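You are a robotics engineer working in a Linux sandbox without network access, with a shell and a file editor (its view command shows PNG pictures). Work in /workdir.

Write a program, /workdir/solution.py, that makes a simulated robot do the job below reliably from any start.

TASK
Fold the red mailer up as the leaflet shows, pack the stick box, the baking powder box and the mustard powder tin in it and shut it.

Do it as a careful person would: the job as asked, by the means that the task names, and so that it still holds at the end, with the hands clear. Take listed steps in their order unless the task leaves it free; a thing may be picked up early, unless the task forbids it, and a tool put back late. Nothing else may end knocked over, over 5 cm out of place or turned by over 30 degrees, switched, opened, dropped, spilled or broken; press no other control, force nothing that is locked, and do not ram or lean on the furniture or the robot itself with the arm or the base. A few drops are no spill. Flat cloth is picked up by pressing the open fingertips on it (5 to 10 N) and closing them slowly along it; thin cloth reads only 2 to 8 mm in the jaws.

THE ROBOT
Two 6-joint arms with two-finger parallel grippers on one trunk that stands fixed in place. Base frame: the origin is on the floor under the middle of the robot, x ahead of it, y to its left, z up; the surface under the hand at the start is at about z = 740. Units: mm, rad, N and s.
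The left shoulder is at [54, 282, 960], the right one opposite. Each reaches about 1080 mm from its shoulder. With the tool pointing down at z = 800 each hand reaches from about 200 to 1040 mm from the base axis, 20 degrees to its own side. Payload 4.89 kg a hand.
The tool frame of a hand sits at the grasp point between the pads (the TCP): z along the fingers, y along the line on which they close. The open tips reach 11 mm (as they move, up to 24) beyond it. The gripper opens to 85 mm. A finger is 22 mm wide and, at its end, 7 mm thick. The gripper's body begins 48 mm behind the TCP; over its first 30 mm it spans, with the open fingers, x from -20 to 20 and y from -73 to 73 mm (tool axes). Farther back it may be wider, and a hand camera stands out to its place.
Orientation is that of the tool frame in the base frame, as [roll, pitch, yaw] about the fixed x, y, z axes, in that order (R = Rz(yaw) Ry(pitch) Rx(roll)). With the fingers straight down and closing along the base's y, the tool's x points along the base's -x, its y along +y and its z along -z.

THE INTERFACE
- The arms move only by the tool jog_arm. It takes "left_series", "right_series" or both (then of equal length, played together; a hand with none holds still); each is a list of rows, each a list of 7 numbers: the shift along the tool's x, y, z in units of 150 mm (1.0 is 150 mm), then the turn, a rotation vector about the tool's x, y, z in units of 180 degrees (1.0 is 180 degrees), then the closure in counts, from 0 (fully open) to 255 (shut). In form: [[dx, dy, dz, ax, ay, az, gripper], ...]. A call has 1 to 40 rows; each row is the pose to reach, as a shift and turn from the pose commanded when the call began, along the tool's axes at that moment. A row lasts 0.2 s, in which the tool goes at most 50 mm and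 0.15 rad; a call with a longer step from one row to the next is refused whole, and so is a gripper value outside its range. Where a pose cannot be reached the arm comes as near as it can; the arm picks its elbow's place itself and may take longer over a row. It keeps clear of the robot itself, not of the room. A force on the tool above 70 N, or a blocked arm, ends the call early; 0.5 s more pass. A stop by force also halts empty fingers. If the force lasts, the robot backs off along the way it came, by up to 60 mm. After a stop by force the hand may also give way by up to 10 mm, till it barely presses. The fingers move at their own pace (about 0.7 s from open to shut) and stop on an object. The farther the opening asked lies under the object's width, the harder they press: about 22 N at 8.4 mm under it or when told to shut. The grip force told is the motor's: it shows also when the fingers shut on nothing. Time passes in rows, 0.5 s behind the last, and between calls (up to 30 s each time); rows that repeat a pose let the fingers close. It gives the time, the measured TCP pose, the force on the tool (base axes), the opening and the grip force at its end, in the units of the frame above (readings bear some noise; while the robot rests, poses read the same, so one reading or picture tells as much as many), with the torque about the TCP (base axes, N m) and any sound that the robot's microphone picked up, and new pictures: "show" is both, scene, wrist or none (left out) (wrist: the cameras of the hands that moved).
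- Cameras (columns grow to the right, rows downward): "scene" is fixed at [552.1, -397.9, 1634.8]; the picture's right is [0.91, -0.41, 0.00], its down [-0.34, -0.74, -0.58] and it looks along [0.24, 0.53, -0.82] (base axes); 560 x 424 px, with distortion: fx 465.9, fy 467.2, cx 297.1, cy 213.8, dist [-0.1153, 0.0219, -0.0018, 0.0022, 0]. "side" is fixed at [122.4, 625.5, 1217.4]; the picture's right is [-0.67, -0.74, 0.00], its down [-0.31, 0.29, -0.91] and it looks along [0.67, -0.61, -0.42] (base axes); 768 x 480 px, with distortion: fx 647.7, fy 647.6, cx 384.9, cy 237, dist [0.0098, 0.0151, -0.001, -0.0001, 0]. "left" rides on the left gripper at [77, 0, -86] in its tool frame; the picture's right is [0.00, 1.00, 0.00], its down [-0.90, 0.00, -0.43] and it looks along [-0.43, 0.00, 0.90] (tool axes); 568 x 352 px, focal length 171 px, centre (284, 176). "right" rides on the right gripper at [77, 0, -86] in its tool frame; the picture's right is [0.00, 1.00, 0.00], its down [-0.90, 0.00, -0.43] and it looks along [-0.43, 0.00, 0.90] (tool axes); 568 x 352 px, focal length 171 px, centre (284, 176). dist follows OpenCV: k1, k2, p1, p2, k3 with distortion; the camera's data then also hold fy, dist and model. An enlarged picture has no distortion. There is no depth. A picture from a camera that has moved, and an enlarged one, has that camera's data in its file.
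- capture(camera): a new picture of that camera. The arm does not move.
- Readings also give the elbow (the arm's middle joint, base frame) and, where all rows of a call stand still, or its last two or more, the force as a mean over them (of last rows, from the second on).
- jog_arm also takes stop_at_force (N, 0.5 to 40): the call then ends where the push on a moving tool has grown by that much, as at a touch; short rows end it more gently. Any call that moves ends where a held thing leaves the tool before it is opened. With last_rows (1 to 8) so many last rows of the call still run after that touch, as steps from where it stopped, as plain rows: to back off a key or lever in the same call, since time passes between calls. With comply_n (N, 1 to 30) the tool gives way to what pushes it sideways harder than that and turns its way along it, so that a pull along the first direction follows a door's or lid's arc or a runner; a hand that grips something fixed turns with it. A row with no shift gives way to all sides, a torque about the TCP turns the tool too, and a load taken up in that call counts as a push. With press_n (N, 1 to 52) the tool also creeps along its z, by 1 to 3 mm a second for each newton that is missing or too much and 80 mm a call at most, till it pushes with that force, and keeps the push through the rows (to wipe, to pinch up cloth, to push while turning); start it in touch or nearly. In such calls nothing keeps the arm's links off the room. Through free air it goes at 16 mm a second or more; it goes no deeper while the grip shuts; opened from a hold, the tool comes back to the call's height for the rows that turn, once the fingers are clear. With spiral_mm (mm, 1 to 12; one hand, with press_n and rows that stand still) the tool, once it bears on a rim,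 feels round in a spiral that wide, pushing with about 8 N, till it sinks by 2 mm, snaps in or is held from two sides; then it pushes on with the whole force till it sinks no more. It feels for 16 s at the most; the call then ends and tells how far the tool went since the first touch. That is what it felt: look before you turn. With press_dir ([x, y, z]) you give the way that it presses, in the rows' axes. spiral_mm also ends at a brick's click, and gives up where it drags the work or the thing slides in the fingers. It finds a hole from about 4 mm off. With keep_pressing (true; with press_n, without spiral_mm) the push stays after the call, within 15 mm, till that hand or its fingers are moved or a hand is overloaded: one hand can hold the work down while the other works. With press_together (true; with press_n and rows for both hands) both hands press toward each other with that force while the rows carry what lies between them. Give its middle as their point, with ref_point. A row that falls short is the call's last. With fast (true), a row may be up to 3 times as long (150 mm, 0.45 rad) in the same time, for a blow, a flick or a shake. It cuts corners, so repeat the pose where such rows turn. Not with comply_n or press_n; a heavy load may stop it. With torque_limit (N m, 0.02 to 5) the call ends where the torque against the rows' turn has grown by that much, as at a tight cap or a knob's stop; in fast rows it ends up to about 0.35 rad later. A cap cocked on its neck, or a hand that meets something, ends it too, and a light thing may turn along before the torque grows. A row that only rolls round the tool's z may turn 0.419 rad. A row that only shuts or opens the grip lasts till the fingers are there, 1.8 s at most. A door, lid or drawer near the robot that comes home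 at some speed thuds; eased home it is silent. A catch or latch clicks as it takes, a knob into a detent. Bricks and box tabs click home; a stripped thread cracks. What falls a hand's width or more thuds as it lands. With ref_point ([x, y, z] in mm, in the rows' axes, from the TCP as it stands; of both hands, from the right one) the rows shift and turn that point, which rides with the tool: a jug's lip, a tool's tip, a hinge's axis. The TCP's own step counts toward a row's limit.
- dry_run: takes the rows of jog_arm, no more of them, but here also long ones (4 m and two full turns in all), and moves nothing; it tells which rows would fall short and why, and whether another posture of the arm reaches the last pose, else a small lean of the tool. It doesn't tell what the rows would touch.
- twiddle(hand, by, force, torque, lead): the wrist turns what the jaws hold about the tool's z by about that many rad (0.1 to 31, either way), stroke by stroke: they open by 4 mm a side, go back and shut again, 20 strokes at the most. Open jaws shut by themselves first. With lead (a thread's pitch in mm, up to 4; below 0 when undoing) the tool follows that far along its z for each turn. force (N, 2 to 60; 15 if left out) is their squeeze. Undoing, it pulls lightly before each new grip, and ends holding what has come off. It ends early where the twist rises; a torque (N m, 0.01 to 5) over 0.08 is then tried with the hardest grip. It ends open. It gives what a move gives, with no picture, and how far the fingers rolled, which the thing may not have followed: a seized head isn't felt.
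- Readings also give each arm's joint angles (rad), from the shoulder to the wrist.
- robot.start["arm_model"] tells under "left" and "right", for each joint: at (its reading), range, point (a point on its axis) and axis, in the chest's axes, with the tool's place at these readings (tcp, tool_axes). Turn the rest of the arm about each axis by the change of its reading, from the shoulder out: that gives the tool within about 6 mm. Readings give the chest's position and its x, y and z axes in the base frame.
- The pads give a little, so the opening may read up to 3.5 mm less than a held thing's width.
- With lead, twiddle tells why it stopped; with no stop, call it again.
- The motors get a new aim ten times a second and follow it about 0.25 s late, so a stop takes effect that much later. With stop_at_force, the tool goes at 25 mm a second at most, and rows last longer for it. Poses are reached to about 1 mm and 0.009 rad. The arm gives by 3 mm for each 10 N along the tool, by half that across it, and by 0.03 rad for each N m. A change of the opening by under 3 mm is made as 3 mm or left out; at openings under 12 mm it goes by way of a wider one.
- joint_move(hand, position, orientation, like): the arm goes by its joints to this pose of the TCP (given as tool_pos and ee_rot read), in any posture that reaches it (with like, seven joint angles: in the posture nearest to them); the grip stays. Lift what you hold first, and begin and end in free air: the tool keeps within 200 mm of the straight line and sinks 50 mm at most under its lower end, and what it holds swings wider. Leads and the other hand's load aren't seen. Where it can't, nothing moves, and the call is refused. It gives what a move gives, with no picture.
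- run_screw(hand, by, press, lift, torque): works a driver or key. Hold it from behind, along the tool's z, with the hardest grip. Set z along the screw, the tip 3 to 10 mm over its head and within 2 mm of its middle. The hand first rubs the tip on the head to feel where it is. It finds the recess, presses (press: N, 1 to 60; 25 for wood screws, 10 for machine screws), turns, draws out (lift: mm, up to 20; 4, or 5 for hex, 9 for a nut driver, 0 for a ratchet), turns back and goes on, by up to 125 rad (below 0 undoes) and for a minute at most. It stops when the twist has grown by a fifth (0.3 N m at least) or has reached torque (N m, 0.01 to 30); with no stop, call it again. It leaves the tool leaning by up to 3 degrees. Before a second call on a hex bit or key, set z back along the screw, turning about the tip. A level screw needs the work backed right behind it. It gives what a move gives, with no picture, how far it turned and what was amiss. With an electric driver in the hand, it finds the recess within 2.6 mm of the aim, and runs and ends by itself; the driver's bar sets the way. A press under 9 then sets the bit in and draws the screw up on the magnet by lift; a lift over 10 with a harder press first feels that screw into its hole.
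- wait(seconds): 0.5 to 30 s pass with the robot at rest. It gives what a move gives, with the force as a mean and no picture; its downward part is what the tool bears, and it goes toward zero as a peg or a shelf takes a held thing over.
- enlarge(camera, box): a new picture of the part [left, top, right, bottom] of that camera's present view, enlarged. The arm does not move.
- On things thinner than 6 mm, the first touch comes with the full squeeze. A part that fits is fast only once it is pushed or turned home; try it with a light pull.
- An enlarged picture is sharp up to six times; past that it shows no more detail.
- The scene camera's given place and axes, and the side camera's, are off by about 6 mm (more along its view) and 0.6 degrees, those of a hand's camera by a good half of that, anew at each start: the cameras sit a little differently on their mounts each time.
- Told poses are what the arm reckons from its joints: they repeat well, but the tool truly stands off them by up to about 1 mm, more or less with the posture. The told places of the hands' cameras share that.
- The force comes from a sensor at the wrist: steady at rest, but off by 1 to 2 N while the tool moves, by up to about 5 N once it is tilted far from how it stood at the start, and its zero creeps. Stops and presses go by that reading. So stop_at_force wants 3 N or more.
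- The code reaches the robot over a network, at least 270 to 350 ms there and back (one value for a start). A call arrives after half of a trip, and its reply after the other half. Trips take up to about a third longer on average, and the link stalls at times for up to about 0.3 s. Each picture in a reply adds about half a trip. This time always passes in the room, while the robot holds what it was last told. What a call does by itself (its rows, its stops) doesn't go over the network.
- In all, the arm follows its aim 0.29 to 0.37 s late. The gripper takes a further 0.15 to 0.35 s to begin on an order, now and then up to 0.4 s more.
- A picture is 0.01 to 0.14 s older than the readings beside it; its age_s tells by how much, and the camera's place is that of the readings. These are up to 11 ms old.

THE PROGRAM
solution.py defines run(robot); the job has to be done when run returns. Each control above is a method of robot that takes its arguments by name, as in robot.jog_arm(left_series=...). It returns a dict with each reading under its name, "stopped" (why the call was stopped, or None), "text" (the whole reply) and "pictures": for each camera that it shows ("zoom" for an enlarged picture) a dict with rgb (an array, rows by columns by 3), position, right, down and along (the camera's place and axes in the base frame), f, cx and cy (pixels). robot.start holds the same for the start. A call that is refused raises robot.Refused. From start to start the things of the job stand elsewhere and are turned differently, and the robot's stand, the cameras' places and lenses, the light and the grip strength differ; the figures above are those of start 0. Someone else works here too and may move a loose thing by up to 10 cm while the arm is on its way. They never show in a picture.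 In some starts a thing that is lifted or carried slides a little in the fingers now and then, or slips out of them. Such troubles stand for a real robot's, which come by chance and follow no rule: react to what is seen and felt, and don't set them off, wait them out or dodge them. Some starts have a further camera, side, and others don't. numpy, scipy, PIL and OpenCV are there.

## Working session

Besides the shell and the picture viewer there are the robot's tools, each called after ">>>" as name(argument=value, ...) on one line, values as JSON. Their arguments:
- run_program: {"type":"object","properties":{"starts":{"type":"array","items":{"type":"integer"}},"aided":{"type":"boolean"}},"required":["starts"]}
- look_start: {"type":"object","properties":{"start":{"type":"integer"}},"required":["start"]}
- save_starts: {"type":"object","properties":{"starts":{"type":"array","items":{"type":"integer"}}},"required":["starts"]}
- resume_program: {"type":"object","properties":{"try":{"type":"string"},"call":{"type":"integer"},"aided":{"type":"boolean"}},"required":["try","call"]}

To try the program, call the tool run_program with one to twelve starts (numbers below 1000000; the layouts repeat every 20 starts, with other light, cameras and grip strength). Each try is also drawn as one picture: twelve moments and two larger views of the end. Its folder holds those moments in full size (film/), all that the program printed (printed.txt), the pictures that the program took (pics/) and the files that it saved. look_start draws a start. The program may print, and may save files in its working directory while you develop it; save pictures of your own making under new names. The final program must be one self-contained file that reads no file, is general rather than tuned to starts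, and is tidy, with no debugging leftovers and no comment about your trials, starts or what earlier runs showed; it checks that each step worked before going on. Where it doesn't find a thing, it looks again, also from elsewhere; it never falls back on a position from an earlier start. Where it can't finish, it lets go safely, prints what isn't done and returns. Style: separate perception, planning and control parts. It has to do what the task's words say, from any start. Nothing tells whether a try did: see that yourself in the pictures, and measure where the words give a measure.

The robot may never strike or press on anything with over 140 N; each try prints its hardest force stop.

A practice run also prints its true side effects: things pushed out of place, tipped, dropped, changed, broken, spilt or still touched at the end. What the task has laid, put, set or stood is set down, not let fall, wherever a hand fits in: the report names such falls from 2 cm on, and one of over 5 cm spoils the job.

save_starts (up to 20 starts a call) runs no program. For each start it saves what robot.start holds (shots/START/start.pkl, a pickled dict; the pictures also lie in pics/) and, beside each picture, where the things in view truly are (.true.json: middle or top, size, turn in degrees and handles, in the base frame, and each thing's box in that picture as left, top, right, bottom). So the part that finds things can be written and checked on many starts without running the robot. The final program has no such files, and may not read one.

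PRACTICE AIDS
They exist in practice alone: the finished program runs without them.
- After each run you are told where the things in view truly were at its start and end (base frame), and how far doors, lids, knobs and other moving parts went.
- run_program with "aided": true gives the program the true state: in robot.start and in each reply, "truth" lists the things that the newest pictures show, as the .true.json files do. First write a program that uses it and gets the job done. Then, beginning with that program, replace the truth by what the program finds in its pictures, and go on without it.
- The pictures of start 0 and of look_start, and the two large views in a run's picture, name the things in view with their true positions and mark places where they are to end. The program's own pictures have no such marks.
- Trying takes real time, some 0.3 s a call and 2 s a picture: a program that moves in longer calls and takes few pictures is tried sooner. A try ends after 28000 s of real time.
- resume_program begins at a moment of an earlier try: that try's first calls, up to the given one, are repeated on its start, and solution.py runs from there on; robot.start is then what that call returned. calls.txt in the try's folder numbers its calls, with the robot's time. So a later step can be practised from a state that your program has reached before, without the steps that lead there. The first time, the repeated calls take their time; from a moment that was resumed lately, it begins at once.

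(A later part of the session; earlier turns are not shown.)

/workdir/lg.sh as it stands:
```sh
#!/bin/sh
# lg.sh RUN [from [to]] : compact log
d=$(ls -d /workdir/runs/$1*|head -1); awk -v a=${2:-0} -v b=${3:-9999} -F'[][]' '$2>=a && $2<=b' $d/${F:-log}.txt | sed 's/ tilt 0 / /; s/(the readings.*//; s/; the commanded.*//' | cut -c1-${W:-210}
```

```bash
cd /workdir; ./lg.sh 053 | grep -v "> hold_\|> crease"
```

```text
[64] ===== draw the blank to the middle
[71] LOOK r sup 0.88 mis 0.000 0.5s at [588.7 -41.3 -79.2] err [-0.3 -0.3 -0.2] 
[71] > pry right front -1 1
[83] LOOK r sup 0.87 mis 0.000 0.5s at [592.  -40.8 -79.4] err [ 0.   0.2 -0.4] fr=60/60 
[88] LOOK l sup 0.88 mis 0.000 0.5s at [589.8 -39.9 -79.4] err [-0.2  0.1 -0.4] fr=60/60 
[91] pinch raised flap 2.8 [ 1.4  0.4 10.9]
[95] LOOK l sup 0.88 mis 0.000 0.5s at [598.3  -0.  -90.6] err [ 0.3 -0.  -0.6] fr=60/60 
[95] ===== raise the front and back wall
[102] LOOK l sup 0.87 mis 0.000 0.5s at [598.7  -0.1 -90.6] err [-0.3 -0.1 -0.6] fr=60 
[102] > pry left ('wing', 1) -1 1
[113] LOOK l sup 0.82 mis 0.000 0.5s at [599.   -0.2 -90.6] err [ 0.   0.8 -0.6] fr=60 wL=53/53 
[113] > lift_the_lid -1
[121] LOOK l sup 0.87 mis 0.000 0.5s at [597.2  -0.4 -90.6] err [0.2 0.6 0.4] fr=60/60 wL=53 
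[124] pinch wing 2.8 [-1.6 -4.4  1.2]
[130] LOOK l sup 0.82 mis 0.016 0.5s at [596.7  -0.2 -90.4] err [ 0.7  0.8 -0.4] fr=60/60 ba=27/28 wL=53 
[138] LOOK l sup 0.82 mis 0.015 0.5s at [596.5  -0.6 -90.5] err [ 0.5  0.4 -0.5] fr=60/60 ba=27/27 wL=53/53 
[145] LOOK l sup 0.79 mis 0.001 0.6s at [595.2  -0.4 -90. ] err [0.2 0.6 0. ] fr=45/46 ba=77/76 li=9/12 beR=0/-9 wL=40/40 
[152] LOOK l sup 0.76 mis 0.007 0.5s at [604.7  -1.4 -92.4] err [ 0.7  0.6 -0.4] fr=76/76 ba=74/73 li=11/12 feR=-0/-5 beR=-0/-9 wL=40/40 
[152] ===== turn in the ears
[158] LOOK r sup 0.78 mis 0.006 0.5s at [604.7  -1.6 -92.5] err [ 0.7  0.4 -0.5] fr=76/76 ba=73 li=12/12 feR=-6 beR=-2/-9 feL=-1/-5 beL=-1/-9 wL=41/40 
[170] LOOK r sup 0.82 mis 0.017 0.6s at [604.7  -1.1 -92.5] err [ 0.7  0.9 -0.5] fr=70/70 ba=65/66 li=12 feR=86 beR=84/84 feL=-6/-5 beL=-1/-9 wL=41/40 
[182] LOOK l sup 0.84 mis 0.002 0.6s at [603.3 -18.5 -88.5] err [ 0.3  0.5 -0.5] fr=70 ba=64 li=12/11 feR=86/86 beR=84/84 feL=-5/-5 beL=-4/-6 wL=41/40 
[182] > recover
```

```bash
cd /workdir && ls && wc -l src/*
```

```text
am.py
build.py
d1.py
d2.py
dev.py
ed.py
exp.py
geo.py
kin.py
lay.py
lg.sh
lib0.py
lib1.py
mk.sh
model0.py
peek.py
pics
rect.py
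runs
shots
solution.py
src
start0
summ.py
t1.py
t2.py
t3.py
t4.py
t5.py
t6.py
view.py
x.py
  102 src/a_geometry.py
  172 src/b_mailer.py
   91 src/c_arm.py
  296 src/d_perception.py
  362 src/e_planning.py
  376 src/f_control.py
  415 src/g_job.py
 1814 total
```

```bash
cd /workdir && cat src/a_geometry.py src/b_mailer.py src/c_arm.py
```

```text
"""Fold the red mailer, pack the three things into it and shut it.

Parts: geometry, models (mailer, things, arms), perception, planning, control, and the job itself.
Lengths are in mm and forces in N; hinge and lean angles are in degrees.
"""
from collections import namedtuple
from itertools import product

import cv2
import numpy as np
from scipy.spatial.transform import Rotation


class Trouble(Exception):
    """A step didn't work."""


# ======================================================================================
# Geometry
# ======================================================================================

Pose = namedtuple("Pose", "p R width", defaults=[None])  # TCP, tool axes, opening (None: as it is)
EX, EY, EZ = np.eye(3)
FRONT = -EY


def vec(*values):
    return np.array(values, float)


def unit(v):
    return np.asarray(v, float) / np.linalg.norm(v)


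def rot(vector):
    return Rotation.from_rotvec(vector).as_matrix()


def rotvec(R):
    return Rotation.from_matrix(R).as_rotvec()


def wrap(angle):
    return (angle + np.pi) % (2 * np.pi) - np.pi


def heading(degrees):
    return vec(np.cos(np.radians(degrees)), np.sin(np.radians(degrees)), 0)


def axes(z, x):
    """Tool axes with the fingers along z and the camera as nearly towards x as can be."""
    z = unit(z)
    x = unit(x - z * np.dot(x, z))
    return np.c_[x, np.cross(z, x), z]


def leaning(lean, towards, camera):
    """Tool axes for fingers that point down while the wrist leans towards a heading."""
    return axes(-np.sin(np.radians(lean)) * heading(towards) - np.cos(np.radians(lean)) * EZ, camera)


def shifted(pose, by, width=None):
    return Pose(pose.p + by, pose.R, pose.width if width is None else width)


def withdrawn(pose, by, width=None):
    return shifted(pose, -by * pose.R[:, 2], width)


def mirrored(pose, side):
    """A pose planned for the mailer's right side (+1), as it is needed on the given side."""
    flip = vec(side, 1, 1)
    return Pose(pose.p * flip, flip[:, None] * pose.R * vec(1, side, 1), pose.width)


def stages(keys, parts):
    """Rows that lead through the given key rows, each leg cut into so many parts."""
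    keys = np.array(keys, float)
    return [a + (b - a) * k / parts for a, b in zip(keys, keys[1:]) for k in range(1, parts + 1)]


class Frame:
    """An upright frame on the table."""

    def __init__(self, origin, yaw):
        self.origin, self.yaw = np.array(origin, float), float(wrap(yaw))
        self.R = rot(EZ * yaw)

    def point(self, p):
        return self.origin + np.asarray(p, float) @ self.R.T

    def local(self, p):
        return (np.asarray(p, float) - self.origin) @ self.R

    def pose(self, pose):
        return Pose(self.point(pose.p), self.R @ pose.R, pose.width)

    def local_pose(self, pose):
        return Pose(self.local(pose.p), self.R.T @ pose.R, pose.width)


# ======================================================================================
# Model of the mailer and of the things
# ======================================================================================
# The mailer's frame lies on the table under the middle of its base: Y to the lid, X to the right.
# Points of a panel are given where they lie on the flat blank.

TABLE_LEVEL, CARD = 740.0, 3.0
WALL_Y, FRONT_END, LID_Y, TUCK_Y = 56.5, -123.5, 123.5, 233.0
EAR_X, WING_X, WING_END = 95.0, 87.0, 145.5
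OUTER_X, TOP_X, INNER_X, INNER_END = 98.3, 165.3, 172.1, 237.3

Panel = namedtuple("Panel", "parent hinge outward pieces")  # pieces: convex outlines


def both_halves(*half):
    return list(half) + [(-x, y) for x, y in reversed(half)]


def strip(x0, x1, y0, y1):
    return [(x0, y0), (x1, y0), (x1, y1), (x0, y1)]


def build_panels():
    ear = [(EAR_X, 60), (144, 60), (147.5, 63.5), (147.5, 106), (122, 120), (EAR_X, 121.5)]
    wing = [(WING_X, 126), (104, 130.5), (118, 140), (133, 156), (WING_END, 173), (WING_END, 207), (WING_X, 227)]
    front_half = [(10, FRONT_END), (EAR_X, FRONT_END), (EAR_X, -WALL_Y), (10, -WALL_Y)]
    panels = {
        "base": Panel(None, None, None, [strip(-89.8, 89.8, -WALL_Y, WALL_Y)]),
        "front": Panel("base", (0, -WALL_Y), -EY, [front_half, [(-x, y) for x, y in front_half], strip(-10, 10, -114, -WALL_Y)]),
        "back": Panel("base", (0, WALL_Y), EY, [strip(-EAR_X, EAR_X, WALL_Y, LID_Y)]),
        "lid": Panel("back", (0, LID_Y), EY, [strip(-WING_X, WING_X, LID_Y, TUCK_Y)]),
        "tuck": Panel("lid", (0, TUCK_Y), EY, [both_halves((83, TUCK_Y), (83, 274), (80, 284), (73, 291.5), (62, 295))])}
    for side in (1, -1):
        def add(name, parent, x, outline):
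            panels[name, side] = Panel(parent, (side * x, 0), side * EX, [[(side * u, v) for u, v in outline]])
        add("wing", "lid", WING_X, wing)
        add("front ear", "front", EAR_X, [(x, -y) for x, y in ear])
        add("back ear", "back", EAR_X, ear)
        add("outer", "base", OUTER_X, strip(OUTER_X, TOP_X, -58, 58))
        add("top", ("outer", side), TOP_X, strip(TOP_X, INNER_X, -54, 54))
        add("inner", ("top", side), INNER_X, [(INNER_X, -54), (INNER_END, -51), (INNER_END, 51), (INNER_X, 54)])
        panels["base"].pieces.extend(strip(side * 89.8, side * OUTER_X, *span) for span in ((-WALL_Y, -42), (-19, 19), (42, WALL_Y)))
        panels["base"].pieces.append(strip(side * 94.3, side * OUTER_X, -42, 42))
    return panels


PANELS = build_panels()
HINGES = list(PANELS)[1:]


def placements(angles):
    """For each panel the turn and shift that take its points from the flat blank to the folded one."""
    placed = {"base": (np.eye(3), np.zeros(3))}
    for name in HINGES:
        panel = PANELS[name]
        R, t = placed[panel.parent]
        hinge, a = vec(*panel.hinge, CARD / 2), np.radians(angles.get(name, 0))
        tilt = np.outer(EZ, panel.outward) - np.outer(panel.outward, EZ)
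        fold = np.eye(3) + np.sin(a) * tilt + (1 - np.cos(a)) * tilt @ tilt
        placed[name] = R @ fold, R @ (hinge - fold @ hinge) + t
    return placed


def on_panel(name, angles, *point):
    R, t = placements(angles)[name]
    return R @ point + t


def panel_axes(name, angles):
    return placements(angles)[name][0]


class Solid:
    """The card as convex slabs, with points along their edges."""

    def __init__(self, spacing=5.0, sides=16):
        self.outlines, owners, planes, cuts, marks = [], [], [], [], []
        for index, (name, panel) in enumerate(PANELS.items()):
            folds = [p for key, p in PANELS.items() if p.parent and name in (key, p.parent)]
            for piece in panel.pieces:
                corners = np.c_[piece, np.zeros(len(piece))]
                faces, cut = [(0, 0, 1, CARD), (0, 0, -1, 0)], [False, False]
                for a, b in zip(corners, np.roll(corners, -1, 0)):
                    normal = unit(np.cross(b - a, EZ))
                    normal *= np.sign(normal @ (a - corners.mean(0)))
                    faces.append((*normal, normal @ a))
                    cut.append(not any(np.abs((np.array([a, b]) - (*f.hinge, 0)) @ f.outward).max() < 0.1 for f in folds))
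                    count = max(1, int(np.linalg.norm(b - a) / spacing))
                    marks += [(index, *(a + (b - a) * (k + 0.5) / count + z * EZ), *unit(b - a)) for k in range(count) for z in (0, CARD)]
                planes.append(faces + faces[:1] * (sides - len(faces)))
                cuts.append(cut + cut[:1] * (sides - len(cut)))
                owners.append(index)
                self.outlines.append(corners + CARD / 2 * EZ)
        self.owners, self.planes, self.cuts = np.array(owners), np.array(planes), np.array(cuts)
        marks = np.array(marks)
        self.mark_owners, self.marks, self.tangents = marks[:, 0].astype(int), marks[:, 1:4], marks[:, 4:]
        self.corners = np.vstack(self.outlines)
        self.corner_owners = np.repeat(self.owners, [len(outline) for outline in self.outlines])
        self.splits = np.cumsum([len(outline) for outline in self.outlines])[:-1]


SOLID = Solid()


class Mailer:
    """Where the mailer lies and how far each crease is folded."""

    def __init__(self, frame, angles=()):
        self.frame, self.angles = frame, {**dict.fromkeys(HINGES, 0.0), **dict(angles)}
        placed = placements(self.angles).values()
        self.turns = frame.R @ np.array([R for R, _ in placed])
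        self.shifts = frame.point([t for _, t in placed])

    @classmethod
    def from_values(cls, values):
        return cls(Frame(values[:3], np.radians(values[3])), zip(HINGES, values[4:]))

    def values(self):
        return vec(*self.frame.origin, np.degrees(self.frame.yaw), *self.angles.values())

    def folded(self, angles):
        return Mailer(self.frame, {**self.angles, **angles})

    def place(self, owners, points):
        return np.einsum("nij,nj->ni", self.turns[owners], points) + self.shifts[owners]

    def corners(self):
        return self.place(SOLID.corner_owners, SOLID.corners)

    def distance(self, points):
        """How far these points are from the card, at least."""
        local = np.einsum("pji,pnj->pni", self.turns[SOLID.owners], points - self.shifts[SOLID.owners, None])
        return (local @ SOLID.planes[..., :3].transpose(0, 2, 1) - SOLID.planes[:, None, :, 3]).max(2).min(0)

    def cast(self, origin, rays):
        """For each ray how far along it meets the card, and whether it meets a red face there rather than a cut edge."""
        depth, red = np.full(len(rays), np.inf), np.zeros(len(rays), bool)
        for owner, planes, cuts in zip(SOLID.owners, SOLID.planes, SOLID.cuts):
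            normals = planes[:, :3] @ self.turns[owner].T
            slope = rays @ normals.T + 1e-12
            t = (planes[:, 3] - normals @ (origin - self.shifts[owner])) / slope
            entries = np.where(slope < 0, t, -np.inf)
            entry = entries.max(1)
            hit = (entry > 0) & (entry < np.where(slope > 0, t, np.inf).min(1)) & (entry < depth)
            depth[hit], red[hit] = entry[hit], ~cuts[entries[hit].argmax(1)]
        return depth, red


Thing = namedtuple("Thing", "name length width hues saturation")
THING_HEIGHT = 18.0
STICK_BOX = Thing("stick box", 120, 36, (205, 240), 0.2)
POWDER_BOX = Thing("baking powder box", 75, 48, (105, 160), 0.16)
TIN = Thing("mustard powder tin", 51, 51, (36, 66), 0.28)
THINGS = STICK_BOX, POWDER_BOX, TIN


def thing_outline(thing):
    if thing is TIN:
        return np.array([heading(a) * thing.width / 2 for a in range(0, 360, 15)])
    return np.c_[strip(-thing.length / 2, thing.length / 2, -thing.width / 2, thing.width / 2), np.zeros(4)]


def thing_corners(thing, frame):
    outline = thing_outline(thing)
    return frame.point(np.r_[outline, outline + THING_HEIGHT * EZ])


def thing_distance(thing, frame, points):
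    outside = np.abs(frame.local(points) - THING_HEIGHT / 2 * EZ) - vec(thing.length, thing.width, THING_HEIGHT) / 2
    return np.linalg.norm(np.maximum(outside, 0), axis=-1)


# ======================================================================================
# Model of the arms and grippers
# ======================================================================================

HANDS = {1: "right", -1: "left"}  # by the side of the mailer that each works on, with the lid away from the robot
MAX_OPENING = 85.0
CAMERA_PLACE = vec(77, 0, -86)  # in the tool frame
CAMERA_AXES = np.array([EY, unit([-0.9, 0, -0.43]), unit([-0.43, 0, 0.9])])  # its right, down and along
BODY_BALLS = [(0, 38, -55, 28), (0, -38, -55, 28), (0, 0, -80, 40), (80, 0, -97, 34), (-45, 0, -152, 28)]


def other(hand):
    return "left" if hand == "right" else "right"


def tip_reach(width):
    """How far the fingertips stand beyond the TCP at this opening."""
    return np.sqrt(57.5 ** 2 - (width / 2 - 5.5) ** 2) - 33


def tip_corners(width):
    """The corners of both fingertips, from the middle between them, in tool axes."""
    return np.array([(x, side * (width / 2 + y), z) for x in (-11, 11) for side in (1, -1)
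                     for y, z in ((0, 0), (4.5, 0), (7, -6))])


def gripper_balls(pose):
    """Balls (x, y, z, radius) that cover the fingers, the gripper's body and its camera."""
    width = pose.width or 0
    fingers = [(0, side * (width / 2 + y), tip_reach(width) - z, radius) for side in (1, -1) for y, z, radius in ((2, 9, 12), (9, 36, 17))]
    balls = np.array(fingers + BODY_BALLS, float)
    return np.c_[pose.p + balls[:, :3] @ pose.R.T, balls[:, 3]]


class Arm:
    """A six-joint arm with three parallel joints, with the elbow up."""

    def __init__(self, model, chest):
        point = np.array(model["point"]) + chest
        self.foot = point[0]
        self.inward = -np.sign(self.foot[1])
        across = unit(model["axis"][1]) * self.inward
        self.offsets = (point[[1, 3, 5]] - self.foot) @ across
        flat = point - np.outer((point - self.foot) @ across, across)
        self.upper, self.fore = np.linalg.norm(flat[3] - flat[1]), np.linalg.norm(flat[4] - flat[3])
        self.wrist = np.linalg.norm(point[6] - point[5] - unit(model["axis"][6]) * ((point[6] - point[5]) @ unit(model["axis"][6])))
        self.hand = (np.array(model["tcp"]) + chest - point[5]) @ unit(model["tool_axes"][2])
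        self.max_spin = model["range"][6][1]

    def wrist_axes(self, p, z):
        """The wrist's centre, the parallel joints' axis and the fifth joint's axis."""
        centre = p - self.hand * z
        d = centre - self.foot
        swing = np.arctan2(d[1], d[0]) - self.inward * np.arcsin(min(1, self.offsets[2] / np.hypot(d[0], d[1])))
        across = vec(-np.sin(swing), np.cos(swing), 0)
        return centre, across, unit(np.cross(z, across))

    def spin(self, pose):
        """The angle of the last joint."""
        fifth = self.wrist_axes(pose.p, pose.R[:, 2])[2]
        return np.arctan2(fifth @ pose.R[:, 1], -fifth @ pose.R[:, 0])

    def with_spin(self, p, z, spin):
        return axes(z, -self.wrist_axes(p, z)[2]) @ rot(EZ * spin)

    def margin(self, pose):
        """Roughly by how many mm the pose lies inside what the arm can do; below zero it can't."""
        centre, across, fifth = self.wrist_axes(pose.p, pose.R[:, 2])
        span = np.linalg.norm(centre - self.wrist * fifth - self.foot - self.inward * self.offsets[2] * across)
        return min(self.upper + self.fore - 8 - span, span - 200, 300 * (self.max_spin - 0.1 - abs(self.spin(pose))),
                   300 * (0.95 - abs(across @ pose.R[:, 2])))

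    def balls(self, pose):
        """Balls that cover the arm and its gripper."""
        centre, across, fifth = self.wrist_axes(pose.p, pose.R[:, 2])
        shoulder, forearm, wrist = (self.inward * offset * across for offset in self.offsets)
        reach = centre - self.wrist * fifth - wrist - self.foot
        span = np.linalg.norm(reach)
        along = (span ** 2 + self.upper ** 2 - self.fore ** 2) / (2 * span)
        elbow = self.foot + (along * reach + np.sqrt(max(self.upper ** 2 - along ** 2, 0)) * np.cross(reach, across)) / span
        links = [(self.foot + shoulder, elbow + shoulder, 60), (elbow + forearm, self.foot + reach + forearm, 46),
                 (self.foot + reach + forearm, self.foot + reach + wrist, 46),
                 (self.foot + reach + wrist - 15 * fifth, centre, 44), (centre - 15 * pose.R[:, 2], pose.p - 110 * pose.R[:, 2], 42)]
        arm = [np.c_[np.linspace(a, b, 8), np.full(8, radius)] for a, b, radius in links]
        return np.vstack(arm + [gripper_balls(pose)])


def gap(balls, others):
    return (np.linalg.norm(balls[:, None, :3] - others[:, :3], axis=-1) - balls[:, None, 3] - others[:, 3]).min()
```

```bash
cd /workdir && cat src/d_perception.py
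```

```text
# ======================================================================================
# Perception
# ======================================================================================

def sample(image, pixels):
    flat = (pixels.reshape(-1, pixels.shape[-2], 2) - 0.5).astype(np.float32)
    return cv2.remap(image, flat, None, cv2.INTER_LINEAR).reshape(pixels.shape[:-1] + image.shape[2:])


class View:
    """A picture from a hand's camera, with the table as white."""

    def __init__(self, hand, picture, tool, white, error):
        self.hand, self.picture, self.tool = hand, picture, tool
        self.f, self.centre = picture["f"], vec(picture["cx"], picture["cy"])
        self.size = vec(*picture["rgb"].shape[1::-1])
        self.colour = cv2.GaussianBlur(picture["rgb"].astype(np.float32) / np.float32(white), (0, 0), 0.7)
        r, g, b = self.colour.transpose(2, 0, 1)
        self.redness = r - g
        self.red = ((r - g) > 0.25 * (r + g) + 0.02) & ((r - b) > 0.2 * (r + b)) & (g - b < 0.4 * (r - g))
        black = (self.colour.max(2) < 0.36) & (np.ptp(self.colour, axis=2) < 0.07)
        self.hidden = cv2.dilate(cv2.morphologyEx(np.uint8(black), cv2.MORPH_OPEN, np.ones((7, 7))), np.ones((7, 7))) > 0
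        self.correct(error)

    def correct(self, error):
        """Take in the mounting error of the camera: a shift (mm) and a turn (degrees) along the tool's axes."""
        self.position = self.picture["position"] + self.tool.R @ error[:3]
        self.axes = np.array([self.picture[k] for k in ("right", "down", "along")]) @ rot(self.tool.R @ np.radians(error[3:])).T

    def hide(self, balls):
        """Leave out what these balls cover."""
        pixels, depth = self.project(balls[:, :3])
        cover = np.uint8(self.hidden)
        for pixel, radius in zip(pixels[depth > 60], (self.f * balls[:, 3] / depth)[depth > 60]):
            cv2.circle(cover, tuple(int(v) for v in pixel), int(radius), 1, -1)
        self.hidden = cover > 0

    def project(self, points):
        seen = (points - self.position) @ self.axes.T
        depth = np.maximum(seen[..., 2], 10)
        return self.centre + self.f * seen[..., :2] / depth[..., None], depth

    def rays(self, pixels):
        return np.c_[(pixels - self.centre) / self.f, np.ones(len(pixels))] @ self.axes

    def inside(self, pixels, margin=1):
        return ((pixels > margin) & (pixels < self.size - margin)).all(-1)


def match_edges(view, mailer, search):
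    """Marks on the model's visible borders of red, each with its normal in the picture and where the picture has it."""
    points = mailer.place(SOLID.mark_owners, SOLID.marks)
    pixels, depth = view.project(points)
    along = view.project(mailer.place(SOLID.mark_owners, SOLID.marks + SOLID.tangents))[0] - pixels
    normal = along[:, ::-1] * (1, -1) / (np.linalg.norm(along, axis=1, keepdims=True) + 1e-9)
    marks = np.flatnonzero(view.inside(pixels, 4) & (depth > 30))
    (near_a, red_a), (near_b, red_b) = (mailer.cast(view.position, view.rays(pixels[marks] + d * normal[marks])) for d in (0.1, -0.1))
    normal[marks[red_b]] *= -1  # from here on it points into the red
    marks = marks[(red_a != red_b) & (np.abs(np.minimum(near_a, near_b) - depth[marks]) < 2)]
    for distance in (1.5, -1.5):
        marks = marks[mailer.cast(view.position, view.rays(pixels[marks] + distance * normal[marks]))[1] == (distance > 0)]
    marks = marks[~view.hidden[tuple(pixels[marks].astype(int).T[::-1])]]
    pixels, normal = pixels[marks], normal[marks]
    if not len(marks):
        return marks, normal, pixels, np.zeros(0, bool)
    offsets = np.arange(-search - 2, search + 2.1, 0.5)
    line = pixels[:, None] + offsets[:, None] * normal[:, None]
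    profile = np.mean([sample(view.redness, line + d * normal[:, None, ::-1] * (1, -1)) for d in (-1.5, 0, 1.5)], axis=0)
    rise = profile[:, 6:] - profile[:, :-6]
    rows = np.arange(len(marks))
    best = 1 + (rise * np.exp(-0.5 * (offsets[3:-3] / (search + 1)) ** 2))[:, 1:-1].argmax(1)
    before, peak, after = (rise[rows, best + k] for k in (-1, 0, 1))
    fraction = np.clip((after - before) / (2 * (2 * peak - before - after) + 1e-9), -1, 1)
    found = pixels + (offsets[best + 3] + 0.5 * fraction)[:, None] * normal
    good = (peak >= np.maximum(before, after)) & (peak > np.maximum(0.03, 0.3 * profile[rows, best + 6]))
    good &= view.inside(found, 3) & (sample(np.float32(view.red), (found + 2 * normal)[None])[0] > 0.5)
    return marks, normal, found, good


Fit = namedtuple("Fit", "mailer errors spread agreeing marks")  # the last two: counts by panel


def fit_edges(views, start, prior, spread, errors, error_spread=(0,) * 6, searches=(10, 6, 4, 2.5, 2.5)):
    """Adjust the mailer, and if they have a spread the cameras' errors, till its edges lie on those in the pictures."""
    hands, size = list(errors), len(spread)
    values = np.concatenate([start.values()] + [errors[hand] for hand in hands])
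    centre = np.concatenate([prior.values()] + [np.zeros(6)] * len(hands))
    centre[3] = values[3] + np.degrees(wrap(prior.frame.yaw - start.frame.yaw))
    spread = np.concatenate([spread] + [error_spread] * len(hands))
    free = np.flatnonzero(spread)

    def apply(values):
        for view in views:
            view.correct(values[size + 6 * hands.index(view.hand):][:6])
        return Mailer.from_values(values[:size])

    def misses(values):
        mailer = apply(values)
        return np.concatenate([((view.project(mailer.place(SOLID.mark_owners[marks], SOLID.marks[marks]))[0] - found) * normal).sum(1)
                               for view, (marks, normal, found, _) in zip(views, matches)])

    for search in searches:
        mailer = apply(values)
        matches = [match_edges(view, mailer, search) for view in views]
        good, miss = np.concatenate([match[3] for match in matches]), misses(values)
        slopes = np.array([(misses(values + 0.01 * np.eye(len(values))[i]) - miss) / 0.01 for i in free]).T
        change = np.zeros(len(free))
        for _ in range(6):
            weights = 0.25 * good / (1 + ((miss + slopes @ change) / (0.35 * search)) ** 2) ** 2
            information = slopes.T @ (slopes * weights[:, None]) + np.diag(spread[free] ** -2.0)
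            change = -np.linalg.solve(information, slopes.T @ (weights * miss) + (values - centre)[free] / spread[free] ** 2)
        values[free] += change
    spread[free] = np.sqrt(np.diag(np.linalg.inv(information)))
    agree = good & (np.abs(miss + slopes @ change) < 1.5)
    owners = np.concatenate([SOLID.mark_owners[match[0]] for match in matches])
    return Fit(apply(values), dict(zip(hands, values[size:].reshape(-1, 6))), spread[:size],
               np.bincount(owners[agree], minlength=len(PANELS)), np.bincount(owners, minlength=len(PANELS)))


def support(fit):
    return fit.agreeing.sum() / max(1, fit.marks.sum())


def climb(score, values, steps, rounds=5):
    """Step along one value after another while the score rises, in ever smaller steps."""
    best = score(values)
    for size in 0.5 ** np.arange(rounds):
        for _ in range(12):
            before = best
            for i, sign in product(np.flatnonzero(steps), (1, -1)):
                trial = values + sign * size * steps * (np.arange(len(steps)) == i)
                result = score(trial)
                if result > best:
                    values, best = trial, result
            if best == before:
                break
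    return values


def draw(shape, outlines):
    canvas = np.zeros(shape, np.uint8)
    for outline in outlines:
        cv2.fillConvexPoly(canvas, np.int32(np.clip(outline - 0.5, -2000, 2000) * 16), 1, shift=4)
    return canvas > 0


def silhouette(view, mailer, shrink=1):
    pixels = view.project(mailer.corners())[0] / shrink
    return draw(tuple(view.size[::-1].astype(int) // shrink), np.split(pixels, SOLID.splits))


def mismatch(view, mailer):
    """The share of the model's silhouette that the picture belies, or that is missing from it."""
    model = silhouette(view, mailer)
    labels = cv2.connectedComponents(np.uint8(view.red))[1]
    seen = np.isin(labels, np.unique(labels[model & view.red]))
    wrong = cv2.morphologyEx(np.uint8((seen != model) & ~view.hidden), cv2.MORPH_OPEN, np.ones((5, 5)))
    return wrong.sum() / max(1, (model & ~view.hidden).sum())


def fit_silhouette(view, prior, loose, wander):
    """A rough fit of the mailer's place and of the loose creases to the red in a picture."""
    weights = cv2.resize(np.float32(np.where(view.red, 1, -0.7) * ~view.hidden), tuple(view.size.astype(int) // 2), interpolation=cv2.INTER_AREA)
    centre, is_loose = prior.values(), np.array([name in loose for name in HINGES])
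    cost = np.r_[np.full(4, 20 / wander), is_loose * 1.0]

    def score(values):
        return weights[silhouette(view, Mailer.from_values(values), 2)].sum() - cost @ np.abs(values - centre)

    place = np.r_[wander / 2, wander / 2, 0, wander / 5, np.zeros(len(HINGES))]
    values = climb(score, centre, place, 3)
    for i in 4 + np.flatnonzero(is_loose):
        values = max((np.where(np.arange(len(values)) == i, angle, values) for angle in [values[i], *range(-40, 125, 8)]), key=score)
    return Mailer.from_values(climb(score, values, place / 2 + np.r_[np.zeros(4), 8 * is_loose]))


def locate_mailer(view, prior, loose, errors, wander):
    """The better of two fits: one begun at the prior, one at the best silhouette."""
    spread = np.r_[wander, wander, 0, wander / 2, [15 if name in loose else 4 for name in HINGES]]
    rough = fit_silhouette(view, prior, loose, wander)
    fits = [fit_edges([view], start, start, spread, errors) for start in (prior, rough)]
    return max(fits, key=lambda fit: 2 * fit.agreeing.sum() - fit.marks.sum() - 1000 * mismatch(view, fit.mailer))


def table_white(picture, level):
    """The colour of the bare table in a picture that shows it."""
    view = View(None, picture, Pose(np.zeros(3), np.eye(3)), np.ones(3), np.zeros(6))
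    pixels = view.project(np.array(list(product(range(450, 950, 10), range(-450, 450, 10), [level]))))[0]
    colours = sample(view.colour, pixels[view.inside(pixels)][None])[0]
    bright = colours[colours.min(1) >= np.percentile(colours.min(1), 50)]
    unclipped = bright[bright.max(1) <= max(245, np.percentile(bright.max(1), 10))]
    return unit(np.median(unclipped, axis=0)) * np.linalg.norm(np.median(bright, axis=0))


def find_thing(view, thing, level, free_level=False):
    """Fits of a thing, lying at this level, to the patches of its colour: (overlap, frame), the best first."""
    hue, saturation, value = cv2.split(cv2.cvtColor(view.colour, cv2.COLOR_RGB2HSV))
    coloured = np.uint8((hue > thing.hues[0]) & (hue < thing.hues[1]) & (saturation > thing.saturation) & (value * saturation > 0.05)
                        & ~view.hidden)
    count, labels = cv2.connectedComponents(cv2.dilate(coloured, np.ones((5, 5))))
    found = []
    for label in range(1, count):
        pixels = np.argwhere((labels == label) & (coloured > 0))[:, ::-1]
        if len(pixels) < 25:
            continue
        hull = cv2.convexHull(np.int32(pixels))[:, 0] + 0.5
        rays = view.rays(hull)
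        if rays[:, 2].max() > -0.1:
            continue
        flat = view.position + rays * (level + THING_HEIGHT - view.position[2]) / rays[:, 2:]
        middle, sizes, turn = cv2.minAreaRect(np.float32(flat[:, :2]))
        if not 0.35 < sizes[0] * sizes[1] / (thing.length * thing.width) < 3:
            continue
        patch = draw(labels.shape, [hull])
        known = patch | ~view.hidden

        def overlap(values):
            corners = view.project(thing_corners(thing, Frame(values[:3], np.radians(values[3]))))[0]
            outline = cv2.convexHull(np.float32(corners))[:, 0]
            model = draw(labels.shape, [outline]) & known
            return (model & patch).sum() / max((model | patch).sum(), 0.7 * cv2.contourArea(outline))

        values = climb(overlap, vec(*middle, level, turn + 90 * (sizes[1] > sizes[0])), vec(4, 4, 4 * free_level, 4))
        found.append((overlap(values), Frame(values[:3], np.radians(values[3]))))
    return sorted(found, key=lambda fit: -fit[0])


def candidates(views, thing, table):
    """Places on the table where these views show a thing, those with the most and the best fits first."""
    fits = [fit for view in views for fit in find_thing(view, thing, table.level) if table.holds(fit[1].origin)]
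    places = []
    while fits:
        groups = [[fit for fit in fits if np.linalg.norm(fit[1].origin - frame.origin) < 35] for _, frame in fits]
        group = max(groups, key=lambda group: sum(overlap ** 3 for overlap, _ in group))
        places.append(max(group, key=lambda fit: fit[0])[1])
        fits = [fit for fit in fits if fit not in group]
    return places


class Table:
    """A map of the table top, drawn from pictures taken high above it."""

    CELL, ORIGIN, SHAPE = 4.0, vec(100, -800), (300, 400)

    def __init__(self, views, level):
        self.level = level
        cells = np.indices(self.SHAPE).transpose(1, 2, 0)
        points = np.dstack([self.ORIGIN + self.CELL * (cells + 0.5), np.full(self.SHAPE, level)])
        seen, red, bare = np.zeros((3, *self.SHAPE))
        for view in views:
            pixels = view.project(points)[0]
            shown = view.inside(pixels) & (sample(np.float32(view.hidden), pixels) == 0)
            colour = sample(view.colour, pixels)
            seen += shown
            red += shown * sample(np.float32(view.red), pixels)
            bare += shown & (colour.min(2) > 0.5) & (np.ptp(colour, axis=2) < 0.16 * colour.max(2))
        self.seen, self.red, self.bare = seen > 0, red > 0.5 * seen, bare > 0.4 * seen
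        top = cv2.morphologyEx(np.uint8(self.bare | self.red), cv2.MORPH_CLOSE, np.ones((3, 3)))
        count, labels, sizes, _ = cv2.connectedComponentsWithStats(cv2.morphologyEx(top, cv2.MORPH_OPEN, np.ones((9, 9))))
        if count < 2:
            raise Trouble("the table is not to be seen")
        top = labels == 1 + sizes[1:, cv2.CC_STAT_AREA].argmax()
        xs, ys = points[:, 0, 0], points[0, :, 1]
        self.front = np.median(xs[top.argmax(0)[top.any(0)]])
        near = top[(xs > self.front + 40) & (xs < self.front + 400)]
        self.right, self.left = np.median(ys[near.argmax(1)]), np.median(ys[::-1][near[:, ::-1].argmax(1)])
        self.back = np.median(xs[::-1][top[::-1].argmax(0)[top.any(0)]])

    def holds(self, points, margin=0):
        return bool(np.all((points[..., :2] > (self.front + margin, self.right + margin))
                           & (points[..., :2] < (self.back - margin, self.left - margin))))

    def cells(self, points):
        return (points[..., :2] - self.ORIGIN) / self.CELL

    def find_blank(self):
        """The flat blank that covers the most red and the least else, and what share of it is red."""
        weights, best = np.float32(np.where(self.red, 1, -1) * self.seen), (-np.inf, None)
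        for yaw in np.radians(np.arange(0, 360, 4)):
            corners = Mailer(Frame(np.zeros(3), yaw)).corners()[:, 1::-1] / self.CELL + 80.5
            template = np.float32(draw((161, 161), np.split(corners, SOLID.splits)))
            scores = cv2.filter2D(weights, -1, template, borderType=cv2.BORDER_CONSTANT) / template.sum()
            if scores.max() > best[0]:
                cell = np.unravel_index(scores.argmax(), self.SHAPE)
                best = scores.max(), Mailer(Frame((*(self.ORIGIN + self.CELL * np.add(cell, 0.5)), self.level), yaw))
        return best

    def find_leaflet(self, mailer):
        """End the usable top in front of the leaflet, which shows by its red drawings."""
        blank = np.uint8(draw(self.SHAPE, np.split(self.cells(mailer.corners())[:, ::-1], SOLID.splits)))
        drawings = cv2.erode(np.uint8(self.red), np.ones((3, 3))) > cv2.dilate(blank, np.ones((11, 11)))
        places = self.ORIGIN + self.CELL * np.argwhere(drawings)
        places = places[(places[:, 0] > self.front + 300) & (places[:, 1] > self.right + 50) & (places[:, 1] < self.left - 50)]
        self.back = min([self.back, *(places[:, 0] - 50)])
```

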